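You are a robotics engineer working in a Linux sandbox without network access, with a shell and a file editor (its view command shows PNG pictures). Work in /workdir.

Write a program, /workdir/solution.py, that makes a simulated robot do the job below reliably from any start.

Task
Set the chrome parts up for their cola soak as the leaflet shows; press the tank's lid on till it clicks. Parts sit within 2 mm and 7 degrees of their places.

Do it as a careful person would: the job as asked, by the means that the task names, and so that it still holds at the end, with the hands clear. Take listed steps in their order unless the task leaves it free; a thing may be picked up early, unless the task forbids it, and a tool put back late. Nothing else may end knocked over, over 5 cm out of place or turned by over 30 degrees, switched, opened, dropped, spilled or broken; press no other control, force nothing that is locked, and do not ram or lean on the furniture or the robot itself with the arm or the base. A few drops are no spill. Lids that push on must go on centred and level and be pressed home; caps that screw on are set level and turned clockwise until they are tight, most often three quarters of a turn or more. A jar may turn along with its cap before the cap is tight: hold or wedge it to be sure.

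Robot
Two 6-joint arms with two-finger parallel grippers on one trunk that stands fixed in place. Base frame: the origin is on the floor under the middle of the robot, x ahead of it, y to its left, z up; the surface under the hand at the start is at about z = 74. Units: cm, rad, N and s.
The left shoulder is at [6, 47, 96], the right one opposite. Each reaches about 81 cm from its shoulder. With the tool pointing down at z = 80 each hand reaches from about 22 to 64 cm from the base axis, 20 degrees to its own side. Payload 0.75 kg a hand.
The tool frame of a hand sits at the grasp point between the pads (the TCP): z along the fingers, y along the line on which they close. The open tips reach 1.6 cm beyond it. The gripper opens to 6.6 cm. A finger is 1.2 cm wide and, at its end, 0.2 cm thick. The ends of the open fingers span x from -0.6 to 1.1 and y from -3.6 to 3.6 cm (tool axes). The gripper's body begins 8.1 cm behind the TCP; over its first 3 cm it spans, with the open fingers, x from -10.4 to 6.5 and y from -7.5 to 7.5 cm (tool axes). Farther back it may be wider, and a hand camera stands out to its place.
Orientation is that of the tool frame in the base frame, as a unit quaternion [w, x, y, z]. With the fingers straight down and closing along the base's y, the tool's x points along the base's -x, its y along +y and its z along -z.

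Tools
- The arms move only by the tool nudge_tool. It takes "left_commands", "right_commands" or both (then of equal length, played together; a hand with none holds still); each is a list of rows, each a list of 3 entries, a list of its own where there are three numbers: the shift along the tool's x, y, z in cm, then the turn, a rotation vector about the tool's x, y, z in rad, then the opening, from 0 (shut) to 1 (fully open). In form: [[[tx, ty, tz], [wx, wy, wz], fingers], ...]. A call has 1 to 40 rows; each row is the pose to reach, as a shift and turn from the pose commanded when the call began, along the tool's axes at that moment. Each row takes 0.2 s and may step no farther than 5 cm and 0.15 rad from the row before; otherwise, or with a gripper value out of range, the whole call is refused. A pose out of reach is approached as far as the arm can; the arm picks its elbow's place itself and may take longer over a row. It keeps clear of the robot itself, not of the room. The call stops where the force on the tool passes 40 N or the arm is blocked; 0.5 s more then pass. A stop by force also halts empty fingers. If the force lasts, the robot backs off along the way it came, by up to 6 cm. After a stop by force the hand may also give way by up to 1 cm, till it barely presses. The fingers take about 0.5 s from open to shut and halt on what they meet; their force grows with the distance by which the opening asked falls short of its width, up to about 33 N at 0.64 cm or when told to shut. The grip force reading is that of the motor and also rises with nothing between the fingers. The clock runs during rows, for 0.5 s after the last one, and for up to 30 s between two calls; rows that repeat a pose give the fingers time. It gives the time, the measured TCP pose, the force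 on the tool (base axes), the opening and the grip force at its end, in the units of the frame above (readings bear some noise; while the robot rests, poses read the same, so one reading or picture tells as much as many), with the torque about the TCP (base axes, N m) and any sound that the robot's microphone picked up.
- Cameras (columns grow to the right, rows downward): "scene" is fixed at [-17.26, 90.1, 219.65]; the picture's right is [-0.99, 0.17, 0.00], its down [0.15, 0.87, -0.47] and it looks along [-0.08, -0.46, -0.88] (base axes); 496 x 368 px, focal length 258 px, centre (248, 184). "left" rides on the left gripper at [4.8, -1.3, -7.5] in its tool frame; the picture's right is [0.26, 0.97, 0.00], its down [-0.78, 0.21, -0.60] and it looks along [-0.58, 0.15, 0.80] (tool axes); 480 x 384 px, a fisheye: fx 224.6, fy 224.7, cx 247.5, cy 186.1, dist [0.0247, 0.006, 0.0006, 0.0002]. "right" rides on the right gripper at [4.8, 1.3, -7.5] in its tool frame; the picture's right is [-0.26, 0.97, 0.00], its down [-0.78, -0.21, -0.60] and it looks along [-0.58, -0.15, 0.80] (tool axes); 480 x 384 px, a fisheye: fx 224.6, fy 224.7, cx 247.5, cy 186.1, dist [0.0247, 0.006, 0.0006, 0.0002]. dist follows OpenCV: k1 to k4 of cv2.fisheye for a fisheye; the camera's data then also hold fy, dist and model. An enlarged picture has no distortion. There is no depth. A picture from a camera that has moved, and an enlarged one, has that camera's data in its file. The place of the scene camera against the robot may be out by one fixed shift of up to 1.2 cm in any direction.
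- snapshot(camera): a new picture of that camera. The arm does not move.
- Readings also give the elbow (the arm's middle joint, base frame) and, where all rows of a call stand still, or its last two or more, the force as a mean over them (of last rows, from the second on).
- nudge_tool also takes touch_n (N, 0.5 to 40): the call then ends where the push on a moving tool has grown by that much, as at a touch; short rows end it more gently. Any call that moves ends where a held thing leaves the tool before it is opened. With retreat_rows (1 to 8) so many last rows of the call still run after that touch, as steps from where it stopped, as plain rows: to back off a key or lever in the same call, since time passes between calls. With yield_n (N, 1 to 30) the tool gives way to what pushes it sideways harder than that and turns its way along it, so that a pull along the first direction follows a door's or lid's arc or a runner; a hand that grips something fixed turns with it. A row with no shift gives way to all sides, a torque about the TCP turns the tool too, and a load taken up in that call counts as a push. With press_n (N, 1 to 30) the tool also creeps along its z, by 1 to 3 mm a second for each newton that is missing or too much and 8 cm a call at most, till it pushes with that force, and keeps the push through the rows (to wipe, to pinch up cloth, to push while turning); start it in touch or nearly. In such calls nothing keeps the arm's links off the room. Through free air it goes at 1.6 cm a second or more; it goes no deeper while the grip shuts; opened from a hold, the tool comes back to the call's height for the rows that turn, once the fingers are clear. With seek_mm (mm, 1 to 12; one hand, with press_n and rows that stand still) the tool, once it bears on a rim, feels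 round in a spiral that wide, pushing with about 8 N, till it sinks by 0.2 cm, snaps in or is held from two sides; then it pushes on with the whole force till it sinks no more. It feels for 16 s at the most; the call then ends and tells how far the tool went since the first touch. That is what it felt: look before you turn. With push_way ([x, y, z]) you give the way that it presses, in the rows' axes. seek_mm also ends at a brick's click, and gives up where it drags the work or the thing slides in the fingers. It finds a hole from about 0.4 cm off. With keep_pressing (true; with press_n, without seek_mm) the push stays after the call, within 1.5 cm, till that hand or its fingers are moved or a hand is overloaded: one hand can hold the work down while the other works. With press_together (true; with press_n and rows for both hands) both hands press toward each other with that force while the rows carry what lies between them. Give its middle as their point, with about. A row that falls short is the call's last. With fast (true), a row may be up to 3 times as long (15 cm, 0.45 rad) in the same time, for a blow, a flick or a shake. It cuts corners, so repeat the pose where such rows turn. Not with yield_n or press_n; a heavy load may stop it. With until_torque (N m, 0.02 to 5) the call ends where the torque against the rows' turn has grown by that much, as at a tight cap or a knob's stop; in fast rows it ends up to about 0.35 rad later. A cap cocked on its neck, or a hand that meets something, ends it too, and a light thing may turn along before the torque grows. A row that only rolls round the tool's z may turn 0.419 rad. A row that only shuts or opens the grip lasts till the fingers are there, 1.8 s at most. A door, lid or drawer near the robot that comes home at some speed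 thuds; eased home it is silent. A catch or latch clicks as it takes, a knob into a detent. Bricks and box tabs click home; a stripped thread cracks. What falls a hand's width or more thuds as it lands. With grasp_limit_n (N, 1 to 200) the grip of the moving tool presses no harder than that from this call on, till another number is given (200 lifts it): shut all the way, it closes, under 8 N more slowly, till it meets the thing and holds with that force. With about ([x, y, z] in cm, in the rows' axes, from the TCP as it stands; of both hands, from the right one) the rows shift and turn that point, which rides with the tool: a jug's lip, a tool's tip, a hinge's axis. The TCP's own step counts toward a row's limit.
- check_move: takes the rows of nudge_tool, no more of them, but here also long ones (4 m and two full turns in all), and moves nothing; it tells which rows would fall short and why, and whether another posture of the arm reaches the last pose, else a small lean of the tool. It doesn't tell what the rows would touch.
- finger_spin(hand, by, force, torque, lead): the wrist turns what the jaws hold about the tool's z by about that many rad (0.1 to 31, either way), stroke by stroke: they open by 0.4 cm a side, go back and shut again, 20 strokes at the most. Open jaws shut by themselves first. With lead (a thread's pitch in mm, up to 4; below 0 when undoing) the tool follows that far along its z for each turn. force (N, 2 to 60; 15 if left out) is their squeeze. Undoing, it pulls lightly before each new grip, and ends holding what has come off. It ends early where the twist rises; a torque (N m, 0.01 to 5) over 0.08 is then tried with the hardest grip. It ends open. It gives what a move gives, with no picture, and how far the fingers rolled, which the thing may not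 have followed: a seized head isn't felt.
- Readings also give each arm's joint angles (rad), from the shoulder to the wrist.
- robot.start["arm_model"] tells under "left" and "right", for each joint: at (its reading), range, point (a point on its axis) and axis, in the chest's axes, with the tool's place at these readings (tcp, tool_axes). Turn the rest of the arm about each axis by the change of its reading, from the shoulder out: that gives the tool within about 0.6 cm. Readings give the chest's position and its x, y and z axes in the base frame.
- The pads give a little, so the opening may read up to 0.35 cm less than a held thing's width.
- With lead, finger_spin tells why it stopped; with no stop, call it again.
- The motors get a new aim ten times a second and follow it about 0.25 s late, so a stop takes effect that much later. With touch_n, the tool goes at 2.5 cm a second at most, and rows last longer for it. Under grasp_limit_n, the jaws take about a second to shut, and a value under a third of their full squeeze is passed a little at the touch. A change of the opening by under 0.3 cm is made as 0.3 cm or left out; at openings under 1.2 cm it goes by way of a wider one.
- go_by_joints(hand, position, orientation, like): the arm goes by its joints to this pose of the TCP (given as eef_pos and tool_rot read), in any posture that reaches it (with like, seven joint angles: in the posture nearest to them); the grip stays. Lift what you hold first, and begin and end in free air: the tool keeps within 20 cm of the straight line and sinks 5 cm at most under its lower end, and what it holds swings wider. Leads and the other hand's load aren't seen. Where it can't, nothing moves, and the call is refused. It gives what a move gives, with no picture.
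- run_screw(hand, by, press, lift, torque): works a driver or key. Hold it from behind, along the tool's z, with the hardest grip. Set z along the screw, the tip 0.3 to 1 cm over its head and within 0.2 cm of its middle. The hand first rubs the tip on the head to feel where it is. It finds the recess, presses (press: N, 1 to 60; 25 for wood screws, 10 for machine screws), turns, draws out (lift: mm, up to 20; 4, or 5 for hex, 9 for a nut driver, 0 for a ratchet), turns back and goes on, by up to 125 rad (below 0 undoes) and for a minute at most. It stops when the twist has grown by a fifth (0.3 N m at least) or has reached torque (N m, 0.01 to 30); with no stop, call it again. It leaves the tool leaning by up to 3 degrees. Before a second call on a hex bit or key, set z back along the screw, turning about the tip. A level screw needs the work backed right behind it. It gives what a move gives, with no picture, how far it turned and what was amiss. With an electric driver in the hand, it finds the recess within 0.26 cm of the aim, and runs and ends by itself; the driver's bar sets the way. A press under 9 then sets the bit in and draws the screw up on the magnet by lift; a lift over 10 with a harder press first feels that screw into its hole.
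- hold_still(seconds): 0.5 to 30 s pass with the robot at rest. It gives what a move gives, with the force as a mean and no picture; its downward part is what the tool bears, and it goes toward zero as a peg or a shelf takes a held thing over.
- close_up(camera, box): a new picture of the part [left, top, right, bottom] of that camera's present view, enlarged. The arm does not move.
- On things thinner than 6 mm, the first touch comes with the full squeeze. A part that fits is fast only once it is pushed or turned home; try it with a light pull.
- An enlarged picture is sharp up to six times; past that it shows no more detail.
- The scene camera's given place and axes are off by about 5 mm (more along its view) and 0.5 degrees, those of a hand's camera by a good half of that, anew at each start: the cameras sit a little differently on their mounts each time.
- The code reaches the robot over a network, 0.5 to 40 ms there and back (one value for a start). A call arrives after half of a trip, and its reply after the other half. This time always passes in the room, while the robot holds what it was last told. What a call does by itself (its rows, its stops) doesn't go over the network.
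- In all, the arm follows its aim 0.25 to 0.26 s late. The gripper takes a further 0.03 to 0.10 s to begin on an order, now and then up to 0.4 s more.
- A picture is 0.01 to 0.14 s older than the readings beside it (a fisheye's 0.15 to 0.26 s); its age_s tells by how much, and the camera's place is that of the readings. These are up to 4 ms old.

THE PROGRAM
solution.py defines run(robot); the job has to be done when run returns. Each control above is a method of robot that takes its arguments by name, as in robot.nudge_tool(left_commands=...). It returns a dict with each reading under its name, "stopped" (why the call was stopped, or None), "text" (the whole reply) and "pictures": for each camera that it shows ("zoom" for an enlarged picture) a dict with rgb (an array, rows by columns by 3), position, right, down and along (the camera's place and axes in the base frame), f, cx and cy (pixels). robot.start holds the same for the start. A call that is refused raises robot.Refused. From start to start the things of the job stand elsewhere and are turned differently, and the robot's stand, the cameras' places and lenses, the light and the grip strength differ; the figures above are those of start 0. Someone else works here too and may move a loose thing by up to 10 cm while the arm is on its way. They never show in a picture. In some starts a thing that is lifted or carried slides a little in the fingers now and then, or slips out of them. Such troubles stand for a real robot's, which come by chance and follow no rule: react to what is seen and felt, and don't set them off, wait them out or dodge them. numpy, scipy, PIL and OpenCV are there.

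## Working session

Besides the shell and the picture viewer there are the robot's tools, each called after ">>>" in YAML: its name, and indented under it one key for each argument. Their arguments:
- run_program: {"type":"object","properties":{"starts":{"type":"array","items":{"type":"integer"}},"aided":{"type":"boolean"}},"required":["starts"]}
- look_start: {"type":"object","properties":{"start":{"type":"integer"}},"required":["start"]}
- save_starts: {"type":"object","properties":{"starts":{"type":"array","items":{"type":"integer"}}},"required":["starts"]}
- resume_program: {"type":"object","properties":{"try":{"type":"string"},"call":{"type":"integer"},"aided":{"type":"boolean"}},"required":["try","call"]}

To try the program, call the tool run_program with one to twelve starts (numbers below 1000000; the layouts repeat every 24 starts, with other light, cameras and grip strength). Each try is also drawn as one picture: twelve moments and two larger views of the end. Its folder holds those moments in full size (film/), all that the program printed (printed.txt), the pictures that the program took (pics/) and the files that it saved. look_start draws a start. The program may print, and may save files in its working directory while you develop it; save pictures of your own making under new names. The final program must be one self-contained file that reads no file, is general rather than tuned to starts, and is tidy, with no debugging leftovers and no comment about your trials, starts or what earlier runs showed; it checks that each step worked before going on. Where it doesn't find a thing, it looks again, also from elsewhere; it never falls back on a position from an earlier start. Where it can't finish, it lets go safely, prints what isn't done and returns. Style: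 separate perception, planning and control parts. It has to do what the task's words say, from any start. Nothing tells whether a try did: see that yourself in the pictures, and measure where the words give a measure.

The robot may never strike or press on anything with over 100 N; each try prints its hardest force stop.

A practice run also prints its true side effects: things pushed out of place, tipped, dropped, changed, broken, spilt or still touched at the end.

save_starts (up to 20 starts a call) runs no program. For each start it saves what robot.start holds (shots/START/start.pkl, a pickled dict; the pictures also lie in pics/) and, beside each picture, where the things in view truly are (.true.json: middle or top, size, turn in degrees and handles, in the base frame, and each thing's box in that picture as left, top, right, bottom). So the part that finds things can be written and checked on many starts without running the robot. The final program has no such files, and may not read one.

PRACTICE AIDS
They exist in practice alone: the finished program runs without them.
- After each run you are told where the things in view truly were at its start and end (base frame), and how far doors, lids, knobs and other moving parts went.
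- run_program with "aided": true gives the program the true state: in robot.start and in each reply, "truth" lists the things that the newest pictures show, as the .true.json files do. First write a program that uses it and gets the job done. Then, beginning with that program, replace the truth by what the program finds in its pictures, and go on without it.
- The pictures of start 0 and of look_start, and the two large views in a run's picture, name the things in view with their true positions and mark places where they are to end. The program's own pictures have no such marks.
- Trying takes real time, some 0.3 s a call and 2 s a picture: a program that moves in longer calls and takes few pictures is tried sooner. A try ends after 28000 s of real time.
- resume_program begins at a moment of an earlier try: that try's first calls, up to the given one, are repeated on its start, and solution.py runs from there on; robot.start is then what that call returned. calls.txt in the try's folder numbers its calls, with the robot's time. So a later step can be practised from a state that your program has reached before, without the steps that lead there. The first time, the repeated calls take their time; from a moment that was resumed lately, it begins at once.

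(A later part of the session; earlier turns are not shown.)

```bash
cd /workdir && cat src/20_shapes.py t_f.py t_a.py dev.py
```

```text
# ======================================================================================
# The shapes of the things. Each frame has its origin under the middle and x along the length.
# ======================================================================================

BOARD_Z = 74.6
TABLE_Z = 74.0
BOARD_WIDTH = 72.0
GRID_PITCH = 2.0
FULL_OPENING = 6.6


def outline(half_x, half_y, radius, z, at=(0, 0)):
    """The corners of a level rectangle with rounded corners."""
    steps = 0 if radius == 0 else 3 if radius < 0.55 else 5 if radius < 1.2 else 8
    corners = []
    for k, (sx, sy) in enumerate(((1, 1), (-1, 1), (-1, -1), (1, -1))):
        for a in (k + np.linspace(0, 1, steps + 1)) * np.pi / 2:
            corners.append([at[0] + sx * (half_x - radius) + radius * np.cos(a),
                            at[1] + sy * (half_y - radius) + radius * np.sin(a), z])
    return np.array(corners)


def circle(radius, z, at=(0, 0)):
    return outline(radius, radius, radius, z, at)


def block(half_x, half_y, radius, low, high, at=(0, 0)):
    return np.vstack([outline(half_x, half_y, radius, z, at) for z in (low, high)])


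def turned(*profile, at=(0, 0)):
    return np.vstack([circle(radius, z, at) for radius, z in profile])


def mirrored(points, *axes):
    points = np.array(points, float)
    for axis in axes:
        points = np.vstack([points, points * np.where(np.arange(3) == axis, -1, 1)])
    return points


class Shape:
    """Convex solids and lines drawn on them, as points along all edges that a picture may show.

    Each line is a closed loop of points with the normal of the face that it lies on, or None."""

    def __init__(self, solids, lines=(), spacing=0.3, contrast=0.15):
        self.solids, self.contrast = solids, contrast
        self.planes, edges, faces, rng = [], [], [np.zeros((0, 7))], np.random.default_rng(0)
        for corners in solids:
            hull = ConvexHull(corners)
            normals = hull.equations[:, :3]
            self.planes.append(np.unique(hull.equations.round(5), axis=0))
            a, b, c = corners[hull.simplices.T]
            areas = np.linalg.norm(np.cross(b - a, c - a), axis=1)
            facets = rng.choice(len(areas), 150, p=areas / areas.sum())
            mixes = rng.dirichlet((2, 2, 2), (150, 1))
            faces.append(np.c_[(mixes @ corners[hull.simplices[facets]])[:, 0], normals[facets], [hull.area] * 150])
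            for a, neighbours in enumerate(hull.neighbors):
                for k, b in enumerate(neighbours):
                    if a < b and normals[a] @ normals[b] < 0.9999:
                        ends = corners[np.delete(hull.simplices[a], k)]
                        edges.append((*ends, normals[a], normals[b], normals[a] @ normals[b] < 0.8))
        for loop, normal in lines:
            sides = (UP, -UP) if normal is None else (normal, normal)
            edges += [(a, b, *sides, True) for a, b in zip(loop, np.roll(loop, -1, 0))][:1 if len(loop) == 2 else None]
        rows = []
        for a, b, first, second, sharp in edges:
            length = np.linalg.norm(b - a)
            count = max(1, round(length / spacing))
            rows += [np.r_[a + (b - a) * (k + 0.5) / count, unit(b - a), first, second, sharp, length / count]
                     for k in range(count) if length > 1e-3]
        rows = np.array(rows)
        self.points, self.tangents, self.first, self.second = np.split(rows[:, :12], 4, 1)
        self.sharp, self.lengths = rows[:, 12] > 0, rows[:, 13]
        self.face_points, self.face_normals, self.face_areas = np.split(np.vstack(faces), [3, 6], 1)
        self.corners = np.vstack(list(solids) + [loop for loop, _ in lines])
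        self.probes = np.vstack([self.points] + [corners.mean(0) for corners in solids])
        self.middle = (self.corners.max(0) + self.corners.min(0)) / 2
        self.radius = np.linalg.norm(self.corners - self.middle, axis=1).max()

    def hides(self, points, eye, margin=-0.03):
        """Which points lie behind the solids as seen from the eye, all in the shape's frame."""
        hidden = np.zeros(len(points), bool)
        for planes in self.planes:
            start = points @ planes[:, :3].T + planes[:, 3] - margin
            slope = (eye - points) @ planes[:, :3].T
            t = -start / np.where(abs(slope) < 1e-9, 1e-9, slope)
            hidden |= np.where(slope < -1e-9, t, 0).max(1) < np.where(slope < -1e-9, 1, t).min(1).clip(None, 1)
        return hidden

    def distance(self, points):
        """A lower bound of each point's distance from the solids; below zero inside them."""
        return np.min([(points @ planes[:, :3].T + planes[:, 3]).max(1) for planes in self.planes], 0)

    def visible(self, eye):
        """Indices of the points on creases and silhouettes that the eye sees."""
        first, second = (((eye - self.points) * normal).sum(1) > 0 for normal in (self.first, self.second))
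        index = np.nonzero((first != second) | (first & self.sharp))[0]
        return index[~self.hides(self.points[index], eye)]


PLATE_TOP, SLOT_TOP, PEG_TOP = 0.4, 1.03, 1.8
SLOT_DEPTH, SPOUT = SLOT_TOP - PLATE_TOP, 1.8
TANK_FLOOR, TANK_TOP, LID_SEAT, NECK_TOP = 0.5, 6.2, 5.4, 2.8
PEGS = [(-4.7, 0), (4.7, 0)]
GRILLE_SLOT, BUMPER_SLOT = (0, 3.6), (0, -3.6)

RACK = Shape([block(7.5, 5.5, 0.75, 0, PLATE_TOP),
              mirrored([(1.2, 0.5, PLATE_TOP), (1.2, 0.5, 4.1), (1.05, 0.5, 4.45), (0.7, 0.5, 4.6)], 0, 1),
              block(4.14, 0.95, 0, PLATE_TOP, SLOT_TOP, GRILLE_SLOT),
              block(5.94, 1.04, 0, PLATE_TOP, SLOT_TOP, BUMPER_SLOT)]
             + [turned((0.3, PLATE_TOP), (0.3, 1.6), (0.19, PEG_TOP), at=peg) for peg in PEGS],
             [(outline(3.88, 0.68, 0, SLOT_TOP, GRILLE_SLOT), UP), (outline(5.68, 0.78, 0, SLOT_TOP, BUMPER_SLOT), UP)]
             + [(outline(0.2, 0.7, 0, PLATE_TOP, (x, y)), UP) for x in (-6.6, -2.4, 2.4, 6.6) for y in (-1.7, 1.7)])
RIM = Shape([turned((1.8, 0), (1.8, 1.8))], [(circle(radius, 1.8), UP) for radius in (1.615, 0.33)])
GRILLE_BLOCK = Shape([block(3.77, 0.58, 0, 0, 2.94)])
GRILLE = Shape([np.vstack([block(3.69, 0.475, 0, 0, 3), block(3.81, 0.475, 0, 0.12, 2.88),
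                           block(3.69, 0.595, 0, 0.12, 2.88)])])
BUMPER = Shape([mirrored([(5.57, 0.69, 0), (5.57, 0.69, 1.34), (5.57, 0.41, 1.93)], 0, 1)]
               + [np.vstack([outline(0.4 - inset, 0.69 - inset, 0.26 - inset, z, (x, 0))
                             for inset, z in ((0, 1.2), (0, 2.37), (0.08, 2.6), (0.22, 2.7))]) for x in (-2.69, 2.69)])
LID = Shape([block(8.55, 6.55, 0.45, 0, 1.12), turned((1.5, 1.12), (1.5, 2.78))],
            [(outline(7.42, 5.42, 0, 1.12), UP), (circle(0.78, 2.78), UP)], spacing=0.4)
LID_FRAME = Shape([block(8.55, 0.56, 0, 0, 1.12, (0, y)) for y in (-5.99, 5.99)] + [turned((1.5, 1.12), (1.5, 2.78))]
                  + [block(0.56, 6.55, 0, 0, 1.12, (x, 0)) for x in (-7.99, 7.99)])
FUNNEL = Shape([turned((0.97, 2.1), (2.7, 4.0), (2.7, 5.1)), turned((0.97, 1.7), (0.97, 2.1)),
                turned((0.49, 0), (0.65, 1.7))], [(circle(2.54, 5.1), UP)])
STAND = Shape([turned((2.4, 0), (2.4, 2.0))], [(circle(0.75, 2.0), UP)])
TANK = Shape([], [(outline(8.18, 6.18, 0.8, 6.18), None), (outline(7.86, 5.86, 0.55, 6.18), None)],
             spacing=0.4, contrast=0.06)
TANK_WALLS = Shape([block(8.2, 0.16, 0, 0, TANK_TOP, (0, y)) for y in (-6.03, 6.03)]
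                   + [block(0.16, 6.2, 0, 0, TANK_TOP, (x, 0)) for x in (-8.03, 8.03)])

# The hand, in the tool frame. A finger's frame is shifted outward by half of the opening.
FINGERTIP = np.array([(-0.2, 0, 1.6), (0.8, 0, 1.6), (-0.2, 0.03, 1.6), (0.8, 0.03, 1.6),
                      (-1.87, 0.48, -3), (2.14, 0.48, -3), (-1.87, 1.61, -3), (1.88, 1.61, -3)])
OPEN_TIPS = Shape([(FINGERTIP + [0, 3.35, 0]) * [1, side, 1] for side in (1, -1)], contrast=0.3)
FINGER = Shape([np.vstack([FINGERTIP, [(x, 1.9, -3) for x in (-1.87, 1.88)], [(0.3, 0.15, 1.6)]]),
                np.vstack([block(2.0, 0.7, 0, -3, -3, (0.1, 1.2)), block(2.9, 1.0, 0, -8, -4.8, (0.05, 1.7))])],
               spacing=0.5)
WRIST = Shape([block(2.3, 7.5, 0, -10, -7.5), block(4.2, 2.4, 0, -13.5, -9, (-6.4, 0)),
               block(2.2, 2.7, 0, -10, -7.1, (4.5, 0)), block(3.6, 3.6, 0, -23, -10)], spacing=1.5)


def hand_parts(tool, gap):
    """The hand's shapes with their poses; the second finger is the mirror image of the first."""
    return [(FINGER, tool @ pose((0, side * gap / 2, 0), np.diag([1, side, 1]))) for side in (1, -1)] + [(WRIST, tool)]


def resting(shape, rotation):
    """The pose in which a shape, turned so, stands on z = 0 with its middle over the origin."""
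    return pose(-np.r_[(rotation @ shape.middle)[:2], (shape.corners @ rotation[2]).min()], rotation)


def gap_between(first, A, second, B):
    """About how far two shapes at the poses A and B are apart; below zero where they overlap."""
    apart = np.linalg.norm(apply(A, first.middle) - apply(B, second.middle)) - first.radius - second.radius
    if apart > 3:
        return apart
    return min(second.distance(apply(inv(B) @ A, first.probes)).min(),
               first.distance(apply(inv(A) @ B, second.probes)).min())
# lets each thing fall once over the tank
DROPPED=set(); RNG=[None]
_sh2=Job.seat_held
def seat_held(self,arm,thing,seat,*a):
    if RNG[0] is None: RNG[0]=np.random.default_rng(int(abs(self.eyes.robot.start['left_force'][0])*1000+np.asarray(self.eyes.robot.start['pictures']['left']['rgb']).sum()%9973))
    rng=RNG[0]
    if seat.name not in DROPPED and seat.kind.name in DROP:
        DROPPED.add(seat.name); H=self.hands; host=self.room.one(seat.host_kind); tank=self.room.one(tank_kind)
        goal=H.best_goal(arm,thing,seat.poses(host.T)); st=difference(thing.T,goal); d=np.linalg.norm(st[:2])
        off=rng.uniform(0,1)**1.3*min(d,7+(thing.kind.body.radius>7)*2); s=off/d
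        goal=moved(goal,np.r_[st[:2]*s+rng.normal(size=2)*0.5,0,0,0,wrap(st[5],thing.kind.period or .3)*s+rng.normal()*.08])
        hover=max(seat.depth+2.5,BOARD_Z+TANK_TOP+1.4-goal[2,3])
        if seat.kind is funnel_kind: hover=max(hover,seat.depth+1.5)
        H.travel(arm,tool_for(thing,goal,hover)); log('DROP',thing.kind.name,'offset %.1f'%off)
        arm.grip(min(FULL_OPENING,thing.width+.8)); arm.grip(0); H.check_grip(arm,thing)
    return _sh2(self,arm,thing,seat,*a)
Job.seat_held=seat_held
DROP=('rack','rim','grille','bumper','lid','funnel')
_jr=Job.run
def jrun(self):
    fails=0
    for _ in range(120):
        if not self.open_seats(): break
        n=len(self.open_seats())
        try: self.next_step()
        except Exception as trouble:
            print('Trouble:',str(trouble)[:50]); fails+=1; self.sure=False; self.let_go(getattr(trouble,'lost',None))
            if fails>=4: break
        if len(self.open_seats())<n: fails=0
    for arm in self.arms: arm.park()
    for seat in self.open_seats(): print('Not done:',seat.name)
Job.run=jrun
_ns=Job.next_step
def next_step(self):
    if getattr(self,'held',None): h,self.held=self.held,None; _sh(self,*h)
    else:
        try: _ns(self)
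        except Exception as e:
            import traceback; log('TROUBLE',repr(e) if isinstance(e,Trouble) else traceback.format_exc()); raise
    log('STATE',' '.join('%s(%.2f %.2f %.2f %.0f/%.0f)'%(t.kind.name[-3:],*t.local[:3,3],yaw_of(t.local)/DEG,tilt_of(t.local)/DEG) for t in self.room.things if t.seat or self.station is None)); checkpoint(self,self.eyes.robot)
Job.next_step=next_step
_sh=Job.seat_held
def seat_held(self,*h):
    self.held=h; checkpoint(self,self.eyes.robot); self.held=None; _sh(self,*h)
Job.seat_held=seat_held
_ts=Job.take_stock
def take_stock(self):
    checkpoint(self,self.eyes.robot); _ts(self); log('STOCK',' '.join('%s(%.1f %.1f %.1f %.0f/%.0f)'%(t.kind.name[-3:],*t.middle,yaw_of(t.T)/DEG,tilt_of(t.T)/DEG) for t in self.room.things))
Job.take_stock=take_stock
_ho=Thing.height_over
def height_over(self,T):
    h=_ho(self,T); log('height',self.kind.name,'%.2f'%h,fmt(difference(self.T,T))); return h
Thing.height_over=height_over
def run(robot):
    robot=Rec(robot)
    try: (restore(robot) if CK else Job(robot)).run()
    finally: finish(robot)
_se=Job.search
def search(self,kind,*a):
    log('SEARCH',kind.name); self.searching=kind; checkpoint(self,self.eyes.robot); self.searching=None; return _se(self,kind,*a)
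Job.search=search
_ff=fallen_fits
def fallen_fits(views,board,things,kind,centre):
    fits=_ff(views,board,things,kind,centre); tr=[(t['name'][-8:],t['centre']) for t in (TRUTH[0].truth or []) if 'centre' in t and kind.name in t['name']]
    log('FALLEN',kind.name,'%.3f'%fits[0].quality,np.round(fits[0].raw,2),apply(fits[0].T,kind.body.middle),'x',fits[0].T[:3,0],'z',fits[0].T[:3,2],tr)
    for v in views[-3:]: CROPS.append(overlay_(v,kind.shape,fits[0].T,[],f'{len(REC)} fallen {kind.name}'))
    pickle.dump(dict(kind=kind.name,centre=centre,board=vars(board),things=[(t.kind.name,t.T) for t in things],truth=TRUTH[0].truth,
        views=[dict(jpg=cv2.imencode('.png',v.rgb)[1],T=v.T,f=v.f,centre=v.centre,dist=v.dist,blockers=[('FINGER' if s is FINGER else 'WRIST',T,m) for s,T,m in v.blockers]) for v in views]),open(f'fallen{len(REC)}.pkl','wb'))
    return fits
TRUTH=[None]; _ri=Rec.__init__
def rinit(s,r): _ri(s,r); TRUTH[0]=s
Rec.__init__=rinit
# ---- dev instrumentation
import pickle,time
np.set_printoptions(precision=2,suppress=True,linewidth=200)
LOG=open('log.txt','w'); REC=[]; CROPS=[]
_print=print
def log(*a): _print(f'[{len(REC)}]',*a,file=LOG,flush=True)
def fmt(d): return '(%.1f %.1f %.1f mm; %.1f %.1f %.1f deg)'%tuple(np.asarray(d)*np.r_[10,10,10,57.3,57.3,57.3])
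class Rec:
    def __init__(s,r): s.r=r; s.start=r.start; s.Refused=r.Refused; s.truth=r.start.get('truth')
    def __getattr__(s,n):
        def f(**k):
            try: rep=getattr(s.r,n)(**k)
            except s.r.Refused as e: log('REFUSED',n,str(e)[:200]); REC.append((n,k,None)); raise
            REC.append((n,k,{a:(b if a!='pictures' else {c:{x:y for x,y in p.items() if x!='rgb'} for c,p in b.items()}) for a,b in rep.items()}))
            if rep.get('truth'): s.truth=rep['truth']
            if rep.get('stopped'): log('STOP',n,rep['stopped'])
            for l in rep['text'].split('\n'):
                if any(w in l for w in('sound','heard','click','thud','short')): log('TEXT',l[:200])
            return rep
        return f
def overlay_(view,sh,T,blockers,text,size=300):
    uv=view.project(apply(T,sh.corners)); c=(uv.max(0)+uv.min(0))/2; half=min(np.ptp(uv,axis=0).max()*.6+4,260); z=size/(2*half); o=c-half
    im=cv2.warpAffine(view.rgb,np.array([[z,0,-o[0]*z],[0,z,-o[1]*z]]),(size,size),flags=cv2.INTER_LINEAR); im=np.ascontiguousarray((255*(im/255.)**.7).astype(np.uint8))
    i=sh.visible(apply(inv(T),view.T[:3,3])); i=i[in_sight(view,apply(T,sh.points[i]),blockers)]
    for p in (view.project(apply(T,sh.points[i]))-o)*z: cv2.circle(im,(int(p[0]+.5),int(p[1]+.5)),0,(255,0,255),-1)
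    cv2.putText(im,text,(2,12),0,.42,(0,0,0),3); cv2.putText(im,text,(2,12),0,.42,(255,255,0),1); return im
_fit=fit_shape; _efit=Eyes.fit; CUR=[None]
def fit_shape(shape,guess,views,spread,blockers=(),starts=4):
    f=_fit(shape,guess,views,spread,blockers,starts)
    if CUR[0]:
        t=f'{CUR[0]} q{f.quality:.2f}'; log('fit',t,'seen %.0f'%f.seen,fmt(difference(f.T,guess))); CROPS.append(overlay_(views[-1],shape,f.T,blockers,f'{len(REC)} {t}'))
    return f
def efit(self,views,thing,*a,**k):
    CUR[0]=thing.kind.name+(' held' if isinstance(thing.carrier,Arm) else '')
    try: return _efit(self,views,thing,*a,**k)
    finally: CUR[0]=None
Eyes.fit=efit
_anchor=anchor
def anchor(cal,shot,origin):
    b=cal.camera(shot.q); ok=_anchor(cal,shot,origin)
    if tuple(origin)!=(0,0): log('anchor',ok,fmt(difference(cal.camera(shot.q),b)))
    return ok
def traced(cls,n,show=lambda *a:''):
    g=getattr(cls,n)
    def f(self,*a,**k):
        log(n,*[getattr(getattr(x,'kind',0),'name',None) or getattr(x,'side',None) or ('%s %s %.1f tilt %.0f'%(x.arm.side,x.thing.kind.name,x.cost,180-tilt_of(x.poses[0]@x.grip.T)/DEG) if isinstance(x,Plan) else '') for x in a]); r=g(self,*a,**k); t=show(self,a,r)
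        if t: log(' ->',n,t)
        return r
    setattr(cls,n,f)
for n in('pick','move','put_away','hand_over','drag','insert','close_lid','release'): traced(Hands,n)
for n in('take_stock','bring_tank','check_load','centre_rack','make_room','rescue'): traced(Job,n)
_settle=Arm.settle
def settle(self,T,*a):
    n=len(REC); r=_settle(self,T,*a); log('settle',len(REC)-n,'%.2f'%r,fmt(difference(self.T,T))); return r
Arm.settle=settle
def finish(robot):
    pickle.dump(dict(rec=REC,start=robot.start),open('rec.pkl','wb'))
    for k in range(0,len(CROPS),24):
        c=CROPS[k:k+24]; c=c+[0*c[0]]*(-len(c)%6); cv2.imwrite(f'fits{k//24}.jpg',np.vstack([np.hstack(c[i:i+6]) for i in range(0,len(c),6)])[...,::-1])
_sink=Arm.sink
def sink(self,T,*a,**k):
    self.trace=T; r=_sink(self,T,*a,**k); self.trace=None; log('sunk %.2f'%(self.T[2,3]-T[2,3]),' | '.join(TR)); TR.clear(); return r
Arm.sink=sink; Arm.trace=None; TR=[]
_step=Arm.step
def step(self,goal,way,push=None):
    r=_step(self,goal,way,push)
    if self.trace is None and push is not None and way.any(): log('pushed',fmt(difference(self.T,self.cal.tool(goal))),'at',self.T[:3,3],self.force)
    if self.trace is not None: TR.append('%.1f %.1f %.1f'%tuple(10*difference(self.T,self.trace)[:3])+(' p%.1f F%.0f'%(push,self.force[2]) if push else ''))
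    return r
Arm.step=step
import io,base64,zlib
def _named(): return {('SEATS',i):s for i,s in enumerate(SEATS)}|{'STAND_SEAT':STAND_SEAT}|{k:v for k,v in globals().items() if isinstance(v,(Kind,Shape)) or (isinstance(v,type) and v.__module__==Kind.__module__)}
def checkpoint(state,robot):
    ids={id(v):k for k,v in _named().items()}; ids[id(robot)]='robot'
    class P(pickle.Pickler):
        def persistent_id(s,o): return ids.get(id(o))
    b=io.BytesIO(); P(b).dump((len(REC),{k:v for k,v in robot.start.items()},state)); open(f'ck{len(REC)}.pkl','wb').write(b.getvalue()); log('CHECKPOINT')
def restore(robot):
    names=_named()|{'robot':robot}
    class U(pickle.Unpickler):
        def persistent_load(s,k): return names[k]
    n,start,state=U(io.BytesIO(zlib.decompress(base64.b64decode(CK)))).load(); robot.start=start; REC.extend([('',{},None)]*n)
    S={s.name:s for s in SEATS+[STAND_SEAT]}
    for a in state.arms: a.__dict__.setdefault('heard','')
    state.__dict__.setdefault('bias',np.zeros(3)); state.room.__dict__.setdefault('heap',Thing(None,np.eye(4)))
    for t in state.room.things:
        t.seat=t.seat and S[t.seat.name]; t.__dict__.setdefault('detours',0); t.__dict__.setdefault('seatings',int(bool(t.seat))); t.__dict__.setdefault('gripped',t.local)
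    if getattr(state,'held',0): state.held=(*state.held[:2],S[state.held[2].name])
    return state
_ph=Hands.press_home
def press_home(self,arm,lid):
    arm.trace=self.room.one(tank_kind).T@pose((0,0,LID_SEAT))@inv(lid.local); arm.trace=pose(arm.T[:3,3]-lid.T[:3,3]+apply(self.room.one(tank_kind).T,(0,0,LID_SEAT)))
    try: return _ph(self,arm,lid)
    finally: arm.trace=None; log('pressed',' | '.join(TR)); TR.clear()
Hands.press_home=press_home
FITS=[]
_fit2=fit_shape
def fit_shape(shape,guess,views,spread,blockers=(),starts=4):
    f=_fit2(shape,guess,views,spread,blockers,starts)
    if CUR[0]:
        nm={id(v):k for k,v in globals().items() if isinstance(v,Shape)}; v=views[0]
        FITS.append(dict(n=len(REC),name=CUR[0],guess=guess,spread=spread,T=f.T,q=f.quality,cam=v.T,zoom=v.dist is None,blockers=[(nm[id(s)],T,m) for s,T,m in list(blockers)+v.blockers]))
    return f
_finish=finish
def finish(robot):
    pickle.dump(FITS,open('fits.pkl','wb')); _finish(robot)
```

```bash
cd /workdir && cat src/47_fallen.py; ls runs | tail -12; cat q44.py; cat sel.sh
```

```text
# ======================================================================================
# Perception: a thing that has fallen onto others and lies any way round
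# ======================================================================================

def colour_evidence(view, board, things, kind):
    """For each pixel: 1 where it has the kind's colour, below 0 where not, and 0 where something else may give it."""
    height, width = view.rgb.shape[:2]
    shows = colour_masks(view.rgb)[kind.colour]
    if kind.colour == 'grey':
        r, g, b = np.moveaxis(np.log(cv2.blur(view.rgb, (2, 2)) + 14.0), 2, 0)
        shows = np.clip((0.25 - np.hypot(np.maximum(abs(r - b + 0.06) - 0.11, 0), 2 * g - r - b)) / 0.15, 0, 1)
    telling = (sight_mask(view) > 0.9).astype(np.uint8)
    for thing in things:
        corners = thing.kind.body.corners
        points = apply(thing.T, corners[corners[:, 2] > 0.6 * corners[:, 2].max()] if thing.seat else corners)
        if thing.kind.colour == kind.colour and in_sight(view, points).any():
            cv2.fillConvexPoly(telling, cv2.convexHull(np.round(view.project(points)).astype(np.int32)), 0)
    x, y, _ = np.moveaxis(view.on_plane(np.dstack(np.meshgrid(np.arange(width), np.arange(height))), BOARD_Z), 2, 0)
    on_board = (board.beyond(x, y) < -0.4) & (x < board.near + 32)
    telling &= on_board | (shows < 0.3) | (kind.colour in ('yellow', 'red'))
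    return ((1.5 * shows - 0.5) * telling * np.pad(np.ones((height - 2, width - 2)), 1)).astype(np.float32)


def without_edges_of(things, view):
    """A copy of a view in which the edges of known things count for little."""
    view = copy.copy(view)
    view.heed = view.heed.copy()
    for thing in things:
        shape, others = thing.kind.shape, blockers_among([other for other in things if other is not thing])
        index = shape.visible(apply(inv(thing.T), view.T[:3, 3]))
        index = index[in_sight(view, apply(thing.T, shape.points[index]), others)]
        half = shape.tangents[index] * shape.lengths[index, None] / 2
        ends = np.round(view.project(apply(thing.T, shape.points[index, None] + np.stack([-half, half], 1))))
        width = 2 + 0.1 * view.f[0] / np.linalg.norm(view.T[:3, 3] - thing.middle)
        cv2.polylines(view.heed, list(ends.astype(np.int32)), False, 0.2, int(width))
    return view


def edge_field(view):
    """A picture's edges as the cosine and sine of twice their direction."""
    gx, gy = (cv2.Sobel(edge_features(view), cv2.CV_32F, *order, scale=0.25) for order in ((1, 0), (0, 1)))
    field = np.dstack([(gy * gy - gx * gx).sum(2), -2 * (gx * gy).sum(2)])
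    return field * (view.heed * sight_mask(view) / (np.linalg.norm(field, axis=2) + 0.1 ** 2))[..., None]


class Relief:
    """How far spots round a centre are from the ground and the things on it; below zero inside them."""

    CELL = 0.2

    def __init__(self, board, things, centre):
        self.corner = np.r_[centre[:2] - 18, TABLE_Z - 2]
        heights = board.ground(*(self.corner[:2, None, None] + self.CELL * np.indices((180, 180))))
        solids = [apply(thing.T, corners) for thing in things for corners in thing.kind.body.solids
                  if corners[:, 2].max() != SLOT_TOP]  # the slots are hollow
        for points in sorted(solids, key=lambda points: points[:, 2].max()):
            cells = np.round(16 * (points - self.corner)[:, 1::-1] / self.CELL).astype(np.int32)
            cv2.fillConvexPoly(heights, cv2.convexHull(cells), points[:, 2].max(), shift=4)
        free = self.corner[2] + self.CELL * np.arange(90) > heights[..., None]
        self.distances = self.CELL * (ndimage.distance_transform_edt(free) - ndimage.distance_transform_edt(~free))

    def distance(self, points):
        cells = np.clip((points - self.corner) / self.CELL + 0.5, 0, np.subtract(self.distances.shape, 1)).astype(int)
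        return self.distances[cells[..., 0], cells[..., 1], cells[..., 2]]


class Clues:
    """Tells how well poses of a thing agree with several views, and with resting on the other things."""

    def __init__(self, views, board, things, kind, centre):
        self.views, self.kind, self.centre, self.rng = views, kind, centre, np.random.default_rng(0)
        self.relief = Relief(board, things, centre)
        self.images = [np.dstack([colour_evidence(view, board, things, kind), edge_field(view)]) for view in views]
        shape = LID_FRAME if kind is lid_kind else kind.body
        faces = self.rng.choice(len(shape.face_points), 120, False, shape.face_areas[:, 0] / shape.face_areas.sum())
        self.faces = shape.face_points[faces], shape.face_normals[faces]
        shape = kind.shape
        edges = self.rng.choice(len(shape.points), 120, False, shape.lengths / shape.lengths.sum())
        self.edges = shape.points[edges], shape.tangents[edges], shape.first[edges], shape.second[edges]
        self.sharp = shape.sharp[edges]

    def blur(self, size):
        blurs = [0.4 * size * view.f[0] / (view.T[2, 3] - self.centre[2]) for view in self.views]
        self.maps = [cv2.GaussianBlur(image, (0, 0), blur) * np.float32([1, 1 + blur / 2, 1 + blur / 2])
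                     for image, blur in zip(self.images, blurs)]

    def colour_match(self, poses):
        """Chrome shows its colour only where it mirrors the ceiling."""
        points, normals = (part @ poses[:, :3, :3].transpose(0, 2, 1) for part in self.faces)
        points, match, area = points + poses[:, None, :3, 3], 0, 0
        for view, image in zip(self.views, self.maps):
            toward = unit(view.T[:3, 3] - points)
            facing = np.maximum((normals * toward).sum(2), 0)
            if self.kind.colour == 'grey':
                facing *= np.clip(0.6 + 2 * (2 * facing * normals[..., 2] - toward[..., 2]), 0.1, 1)
            match, area = match + (facing * sample(image, view.project(points))[..., 0]).mean(1), area + facing.mean(1)
        return 2 * match / np.sqrt(area * len(self.views))

    def edge_match(self, poses):
        points, tangents, first, second = (part @ poses[:, :3, :3].transpose(0, 2, 1) for part in self.edges)
        points, match, length = points + poses[:, None, :3, 3], 0, 0
        for view, image in zip(self.views, self.maps):
            front, back = (((view.T[:3, 3] - points) * normals).sum(2) > 0 for normals in (first, second))
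            shown, uv = (front != back) | (front & self.sharp), view.project(points)
            u, v = np.moveaxis(unit(view.project(points + 0.01 * tangents) - uv), 2, 0)
            _, a, b = np.moveaxis(sample(image, uv), 2, 0)
            match = match + (shown * np.minimum(a * (u * u - v * v) + 2 * b * u * v, 0.7)).mean(1)
            length = length + shown.mean(1)
        return match / length

    def unrest(self, poses):
        """How far poses are from touching what is under them, above it or in it."""
        points = np.vstack([self.faces[0], self.edges[0]]) @ poses[:, :3, :3].transpose(0, 2, 1) + poses[:, None, :3, 3]
        overturned = (poses[:, 2, 2] < 0) & (self.kind not in (bumper_kind, funnel_kind))
        return np.maximum(abs(self.relief.distance(points).min(1) - 0.3) - 0.6, 0) + 5 * overturned

    def score(self, poses, size):
        return size * self.colour_match(poses) + self.edge_match(poses) - 0.1 * self.unrest(poses) / size

    def placed(self, turns, middles):
        poses = np.tile(np.eye(4), (len(turns), 1, 1))
        poses[:, :3, :3], poses[:, :3, 3] = turns, middles - turns @ self.kind.body.middle
        return poses

    def climbed(self, poses, size, count):
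        """The best of some poses after a random climb with steps of about that size."""
        self.blur(size)
        body, scores = self.kind.body, np.concatenate([self.score(part, size) for part in np.array_split(poses, 8)])
        best = np.argsort(-scores)[:count]
        poses, scores = poses[best], scores[best]
        levers = np.sort(np.ptp(body.corners, axis=0)[[[1, 2], [0, 2], [0, 1]]])[:, 1] / 2
        for _ in range(16):
            steps = self.rng.normal(size=(len(poses), 6)) * size * self.rng.uniform(0.1, 0.8, (len(poses), 1))
            tried = self.placed(poses[:, :3, :3] @ Rotation.from_rotvec(steps[:, 3:] / levers).as_matrix(),
                                poses[:, :3] @ np.r_[body.middle, 1] + steps[:, :3])
            gains = self.score(tried, size) - scores
            poses[gains > 0] = tried[gains > 0]
            scores += np.maximum(gains, 0)
        return poses[np.argsort(-scores)]

    def best_poses(self):
        """A random search from coarse to fine; midway the best poses are also tried rolled over and turned round."""
        middle = self.kind.body.middle
        poses = self.placed(Rotation.random(8000, self.rng).as_matrix(), self.centre + self.rng.uniform(-1, 1, (8000, 3)) * [9, 9, 5])
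        poses = self.climbed(self.climbed(poses, 1.5, 400), 0.8, 250)
        variants = [pose(middle + self.rng.normal(size=3) * 0.5, rot_x(roll * DEG) @ rot_z(yaw)) @ pose(-middle)
                    for roll in range(0, 360, 6) for yaw in (0, np.pi)]
        for _ in range(2):
            poses = np.vstack([poses] + [T @ variants for T in poses[distinct(self.kind, poses, 20, 1.0)]])
            poses = self.climbed(self.climbed(poses, 0.5, 250), 0.3, 120)
        return self.climbed(poses, 0.15, 100)


def distinct(kind, poses, count, apart):
    """The indices of the first poses at which a thing looks different from all those before."""
    corners = kind.body.middle + np.vstack([np.eye(3), -np.eye(3)]) * np.ptp(kind.body.corners, axis=0) / 2
    kept, looks = [], np.zeros((0, 6, 3))
    for k, T in enumerate(poses):
        if len(kept) < count and (np.linalg.norm(looks - apply(T, corners), axis=2).max(1) > apart).all():
            kept.append(k)
            looks = np.vstack([looks, [apply(T @ turn, corners) for turn in kind.turns]])
    return kept


def fallen_fits(views, board, things, kind, centre):
    """Fitted poses of a thing that lies somewhere round a centre, on the other things; the best first."""
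    views, body, fits = [without_edges_of(things, view) for view in views], kind.body, []
    clues = Clues(views, board, things, kind, centre)
    poses = clues.best_poses()
    for T in poses[distinct(kind, poses, 12, 0.6)]:
        turns = np.clip(20 / np.ptp(body.corners, axis=0)[[1, 0, 0]], 2, 10)
        fit = fit_shape(kind.shape, T, views, spread_of(T[:3, :3], 0.2, turns, T[:3, :3] @ body.middle),
                        blockers_among(things), 2)
        colour, unrest = clues.colour_match(fit.T[None])[0], clues.unrest(fit.T[None])[0]
        fit.raw = (fit.quality, colour, clues.edge_match(fit.T[None])[0], unrest, len(fits))
        fit.quality *= np.clip(colour / 0.2, 0, 1) * np.exp(-(unrest / 0.3) ** 2)
        fits.append(fit)
    return sorted(fits, key=lambda fit: -fit.quality)


def blockers_among(things):
    return [(LID_FRAME if thing.kind is lid_kind else thing.kind.body, thing.T, 0.1)
            for thing in things if thing.kind is not tank_kind]
035_start38
035_start39
036_start40
036_start41
036_start42
036_start43
036_start44
036_start45
036_start46
036_start47
037_start100
037_start101
from replay import *
import sys
KN={k.name:k for k in KINDS}
def load(f):
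    D=pickle.load(open(f,'rb')); B=Board.__new__(Board); B.__dict__.update(D['board']); views=[]
    for d in D['views']:
        v=View(dict(rgb=cv2.imdecode(d['jpg'],1),f=1,cx=0,cy=0),d['T']); v.f,v.centre,v.dist=d['f'],d['centre'],d['dist']; v.blockers=[(globals()[s],T,m) for s,T,m in d['blockers']]; B.mute(v); views.append(v)
    things=[Thing(KN[n],T) for n,T in D['things']]
    for t in things: t.seat=SEATS[1] if t.kind.colour=='grey' and abs(t.middle-D['centre'])[:2].max()<8 else None
    kind=KN[D['kind']]; tr=[t for t in D['truth'] or [] if 'centre' in t and t['name'].endswith(kind.name) and all(np.linalg.norm(o.middle-t['centre'])>1 for o in things if o.kind is kind)]
    return views,B,things,kind,D['centre'],(tr or [None])[0]
def grey(v,m):
    w=copy.copy(v); w.rgb=np.dstack([((m+.5)*160).astype(np.uint8)]*3); return w
if __name__=='__main__':
    rows=[]
    for f in sys.argv[1:]:
        views,B,things,kind,c,tr=load(f); t=time.time(); fits=fallen_fits(views,B,things,kind,c); F=fits[0]; m=apply(F.T,kind.body.middle)
        other=[g for g in fits if len(distinct(kind,[F.T,g.T],2,.8))==2][:1]
        print(f[5:].replace('fallen','')[:-4],kind.name,len(views),'%.0fs %.3f'%(time.time()-t,F.quality),np.round(F.raw,2),'err',m-tr['centre'] if tr else '','tilt %.0f'%(tilt_of(F.T)/DEG),tr and tr['tilt'],'| next',*['%.3f'%g.quality for g in other],*[np.round(g.raw,2) for g in other])
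        h=kind.body.radius+1.5; ims=[overlay(v,[(kind.shape,F.T,(255,0,255))],crop=(m,h),size=260) for v in views[-4:]]
        ims+=[overlay(grey(v,colour_evidence(v,B,things,kind)),[],crop=(m,h),size=260,gamma=1) for v in views[-2:]]; label(ims[0],f[5:]); rows.append(np.hstack(ims))
    cv2.imwrite('v/a.jpg',np.vstack(rows[:7])[...,::-1])
#!/bin/sh
awk -v a=$2 -v b=$3 '{n=substr($1,2)+0} n>=a&&n<=b' runs/$1/log.txt | grep -v -e CHECK -e 'anchor True' | cut -c1-${4:-200}
```

```bash
cd /workdir && for r in runs/037*; do echo $r; grep -E "DROP|FALLEN|TROUBLE|SEARCH|rescue|STOP" $r/log.txt | cut -c1-200; ls $r/*.pkl | xargs -n1 basename | tr '\n' ' '; done
```

```text
runs/037_start100
[181] DROP rack offset 2.5
[238] DROP rim offset 1.5
[240] TROUBLE Trouble('the fingers stand at 0.0 cm and do not hold the rim')
[290] SEARCH rim
[312] FALLEN rim 0.123 [0.36 0.38 0.4  0.1  4.  ] [46.79  9.89 77.21] x [-0.79 -0.2  -0.58] z [-0.25  0.97  0.01] [('rome rim', [46.4, 10.1, 77.2]), ('rome rim', [42.4, 20.4, 75.5])]
[328] FALLEN rim 0.178 [0.43 0.47 0.47 0.1  0.  ] [46.78  9.89 77.24] x [0.76 0.21 0.62] z [-0.26  0.96  0.  ] [('rome rim', [46.4, 10.1, 77.2]), ('rome rim', [42.4, 20.4, 75.5])]
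[328] rescue rim
[449] TROUBLE Trouble('the rim does not show where it should be')
[559] DROP rim offset 5.8
[561] TROUBLE Trouble('the fingers stand at 0.0 cm and do not hold the rim')
[611] SEARCH rim
[633] FALLEN rim 0.056 [0.14 0.44 0.27 0.1  0.  ] [40.9   7.29 77.07] x [ 0.67 -0.51  0.54] z [-0.57  0.11  0.81] [('rome rim', [40.9, 7.5, 77.4]), ('rome rim', [45.7, 11.1, 76.4]), (' set box', [48.0
[649] FALLEN rim 0.054 [0.12 0.52 0.25 0.1  0.  ] [40.9   7.29 77.08] x [ 0.69 -0.45  0.56] z [-0.59  0.09  0.8 ] [('rome rim', [40.9, 7.5, 77.4]), ('rome rim', [45.7, 11.1, 76.4])]
[649] rescue rim
[680] TROUBLE Trouble('the rim does not show where it should be')
[855] DROP grille offset 5.6
[857] TROUBLE Trouble('the fingers stand at 0.0 cm and do not hold the grille')
[907] SEARCH grille
[929] FALLEN grille 0.237 [0.31 0.76 0.49 0.   1.  ] [49.78  9.26 76.9 ] x [-0.19 -0.98 -0.  ] z [ 0.98 -0.19  0.08] [('e grille', [49.5, 9.5, 76.8])]
[946] FALLEN grille 0.280 [0.33 0.84 0.52 0.   1.  ] [49.8   9.28 76.89] x [-0.19 -0.98  0.  ] z [ 0.98 -0.19  0.02] [('e grille', [49.5, 9.5, 76.8])]
[946] rescue grille
[961] STOP nudge_tool stopped in row 7 (left hand): the arm was blocked (hand on something outside); the commanded pose is now the measured one
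[961] TROUBLE Trouble('the left arm was stopped on its way: stopped in row 7 (left hand): the arm was blocked (hand on something outside); the commanded pose is now the measured one')
[1012] SEARCH grille
[1033] FALLEN grille 0.211 [0.26 0.81 0.47 0.   3.  ] [47.29 14.72 76.96] x [-0.54 -0.84  0.07] z [ 0.84 -0.53  0.08] [('e grille', [47.0, 14.8, 76.8])]
[1049] FALLEN grille 0.255 [0.3  0.85 0.53 0.   0.  ] [47.31 14.6  76.88] x [-0.5  -0.87 -0.01] z [ 0.87 -0.5   0.  ] [('e grille', [47.0, 14.8, 76.8])]
[1049] rescue grille
[1065] TROUBLE Trouble('the fingers did not get round the grille')
[1130] SEARCH grille
[1151] FALLEN grille 0.210 [0.29 0.72 0.32 0.   2.  ] [47.18 14.68 76.83] x [0.49 0.87 0.02] z [-0.87  0.49  0.08] [('e grille', [47.1, 14.7, 76.8])]
[1168] FALLEN grille 0.245 [0.3  0.83 0.48 0.   3.  ] [47.34 14.55 76.86] x [-0.5  -0.86 -0.01] z [ 0.86 -0.5   0.01] [('e grille', [47.1, 14.7, 76.8])]
[1168] rescue grille
[1168] TROUBLE Trouble('no hand can get at the fallen grille')
ck0.pkl ck1012.pkl ck1049.pkl ck1070.pkl ck1130.pkl ck1168.pkl ck164.pkl ck183.pkl ck211.pkl ck223.pkl ck245.pkl ck290.pkl ck328.pkl ck371.pkl ck383.pkl ck394.pkl ck431.pkl ck444.pkl ck449.pkl ck501.pkl ck514.pkl ck544.pkl ck566.pkl ck611.pkl ck649.pkl ck68.pkl ck680.pkl ck737.pkl ck749.pkl ck779.pkl ck792.pkl ck827.pkl ck840.pkl ck862.pkl ck907.pkl ck946.pkl ck966.pkl fallen1033.pkl fallen1049.pkl fallen1151.pkl fallen1168.pkl fallen312.pkl fallen328.pkl fallen633.pkl fallen649.pkl fallen929.pkl fallen946.pkl fits.pkl rec.pkl runs/037_start101
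[133] TROUBLE Trouble('the rack does not show where it should be')
[202] DROP rack offset 0.9
[262] DROP rim offset 6.7
[264] TROUBLE Trouble('the fingers stand at 0.0 cm and do not hold the rim')
[439] DROP rim offset 1.3
[441] TROUBLE Trouble('the fingers stand at 0.0 cm and do not hold the rim')
[491] SEARCH rim
[513] FALLEN rim 0.073 [0.41 0.2  0.51 0.1  0.  ] [43.06 -0.31 76.88] x [ 0.95 -0.04 -0.32] z [ 0.32 -0.02  0.95] [('rome rim', [45.7, 7.9, 76.4]), ('rome rim', [43.2, -0.4, 76.9])]
[529] FALLEN rim 0.045 [0.52 0.1  0.58 0.1  0.  ] [43.08 -0.32 76.91] x [ 0.95 -0.02 -0.31] z [ 0.31 -0.02  0.95] [('rome rim', [45.7, 7.9, 76.4]), ('rome rim', [43.2, -0.4, 76.9])]
[529] rescue rim
[655] DROP grille offset 4.7
[657] TROUBLE Trouble('the fingers stand at 0.0 cm and do not hold the grille')
[707] SEARCH grille
[728] FALLEN grille 0.051 [0.33 0.16 0.5  0.   3.  ] [47.51  8.01 77.82] x [ 0.86  0.3  -0.42] z [-0.27  0.95  0.12] [('e grille', [47.6, 8.0, 77.8])]
[744] FALLEN grille 0.049 [0.36 0.14 0.53 0.   0.  ] [47.47  8.02 77.82] x [ 0.86  0.3  -0.41] z [-0.27  0.95  0.12] [('e grille', [47.6, 8.0, 77.8])]
[744] rescue grille
[805] TROUBLE Trouble('the fingers stand at 0.0 cm and do not hold the grille')
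[1062] DROP bumper offset 1.6
[1064] TROUBLE Trouble('the fingers stand at 0.0 cm and do not hold the bumper')
[1114] SEARCH bumper
[1136] FALLEN bumper 0.076 [0.29 0.26 0.3  0.   0.  ] [40.15  2.41 77.74] x [-0.07 -1.   -0.02] z [-0.1  -0.01  1.  ] [('e bumper', [40.4, 2.4, 77.5])]
[1152] FALLEN bumper 0.040 [0.27 0.15 0.28 0.   7.  ] [40.14  2.13 77.84] x [0.07 1.   0.  ] z [-0.11  0.    0.99] [('e bumper', [40.4, 2.4, 77.5])]
[1152] rescue bumper
[1195] TROUBLE Trouble('the tank does not show where it should be')
[1289] TROUBLE Trouble('the fingers stand at 0.0 cm and do not hold the bumper')
[1340] SEARCH bumper
[1363] FALLEN bumper 0.036 [0.18 0.23 0.2  0.1  4.  ] [39.26  2.94 76.89] x [-0.22 -0.98 -0.02] z [ 0.3  -0.08  0.95] [('e bumper', [39.3, 1.7, 76.8])]
[1379] FALLEN bumper 0.021 [0.24 0.11 0.35 0.15 0.  ] [39.14  1.78 76.81] x [0.21 0.98 0.  ] z [ 0.04 -0.01  1.  ] [('e bumper', [39.3, 1.7, 76.8])]
[1379] rescue bumper
[1428] TROUBLE Trouble('the tank does not show where it should be')
ck0.pkl ck1002.pkl ck1013.pkl ck1044.pkl ck1069.pkl ck1114.pkl ck1152.pkl ck1184.pkl ck1195.pkl ck1241.pkl ck1265.pkl ck127.pkl ck1276.pkl ck1294.pkl ck133.pkl ck1340.pkl ck1379.pkl ck1417.pkl ck184.pkl ck204.pkl ck234.pkl ck246.pkl ck269.pkl ck320.pkl ck332.pkl ck346.pkl ck385.pkl ck397.pkl ck446.pkl ck491.pkl ck529.pkl ck568.pkl ck579.pkl ck592.pkl ck628.pkl ck640.pkl ck662.pkl ck69.pkl ck707.pkl ck744.pkl ck782.pkl ck794.pkl ck810.pkl ck860.pkl ck872.pkl ck936.pkl ck950.pkl fallen1136.pkl fallen1152.pkl fallen1363.pkl fallen1379.pkl fallen513.pkl fallen529.pkl fallen728.pkl fallen744.pkl fits.pkl rec.pkl 
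```

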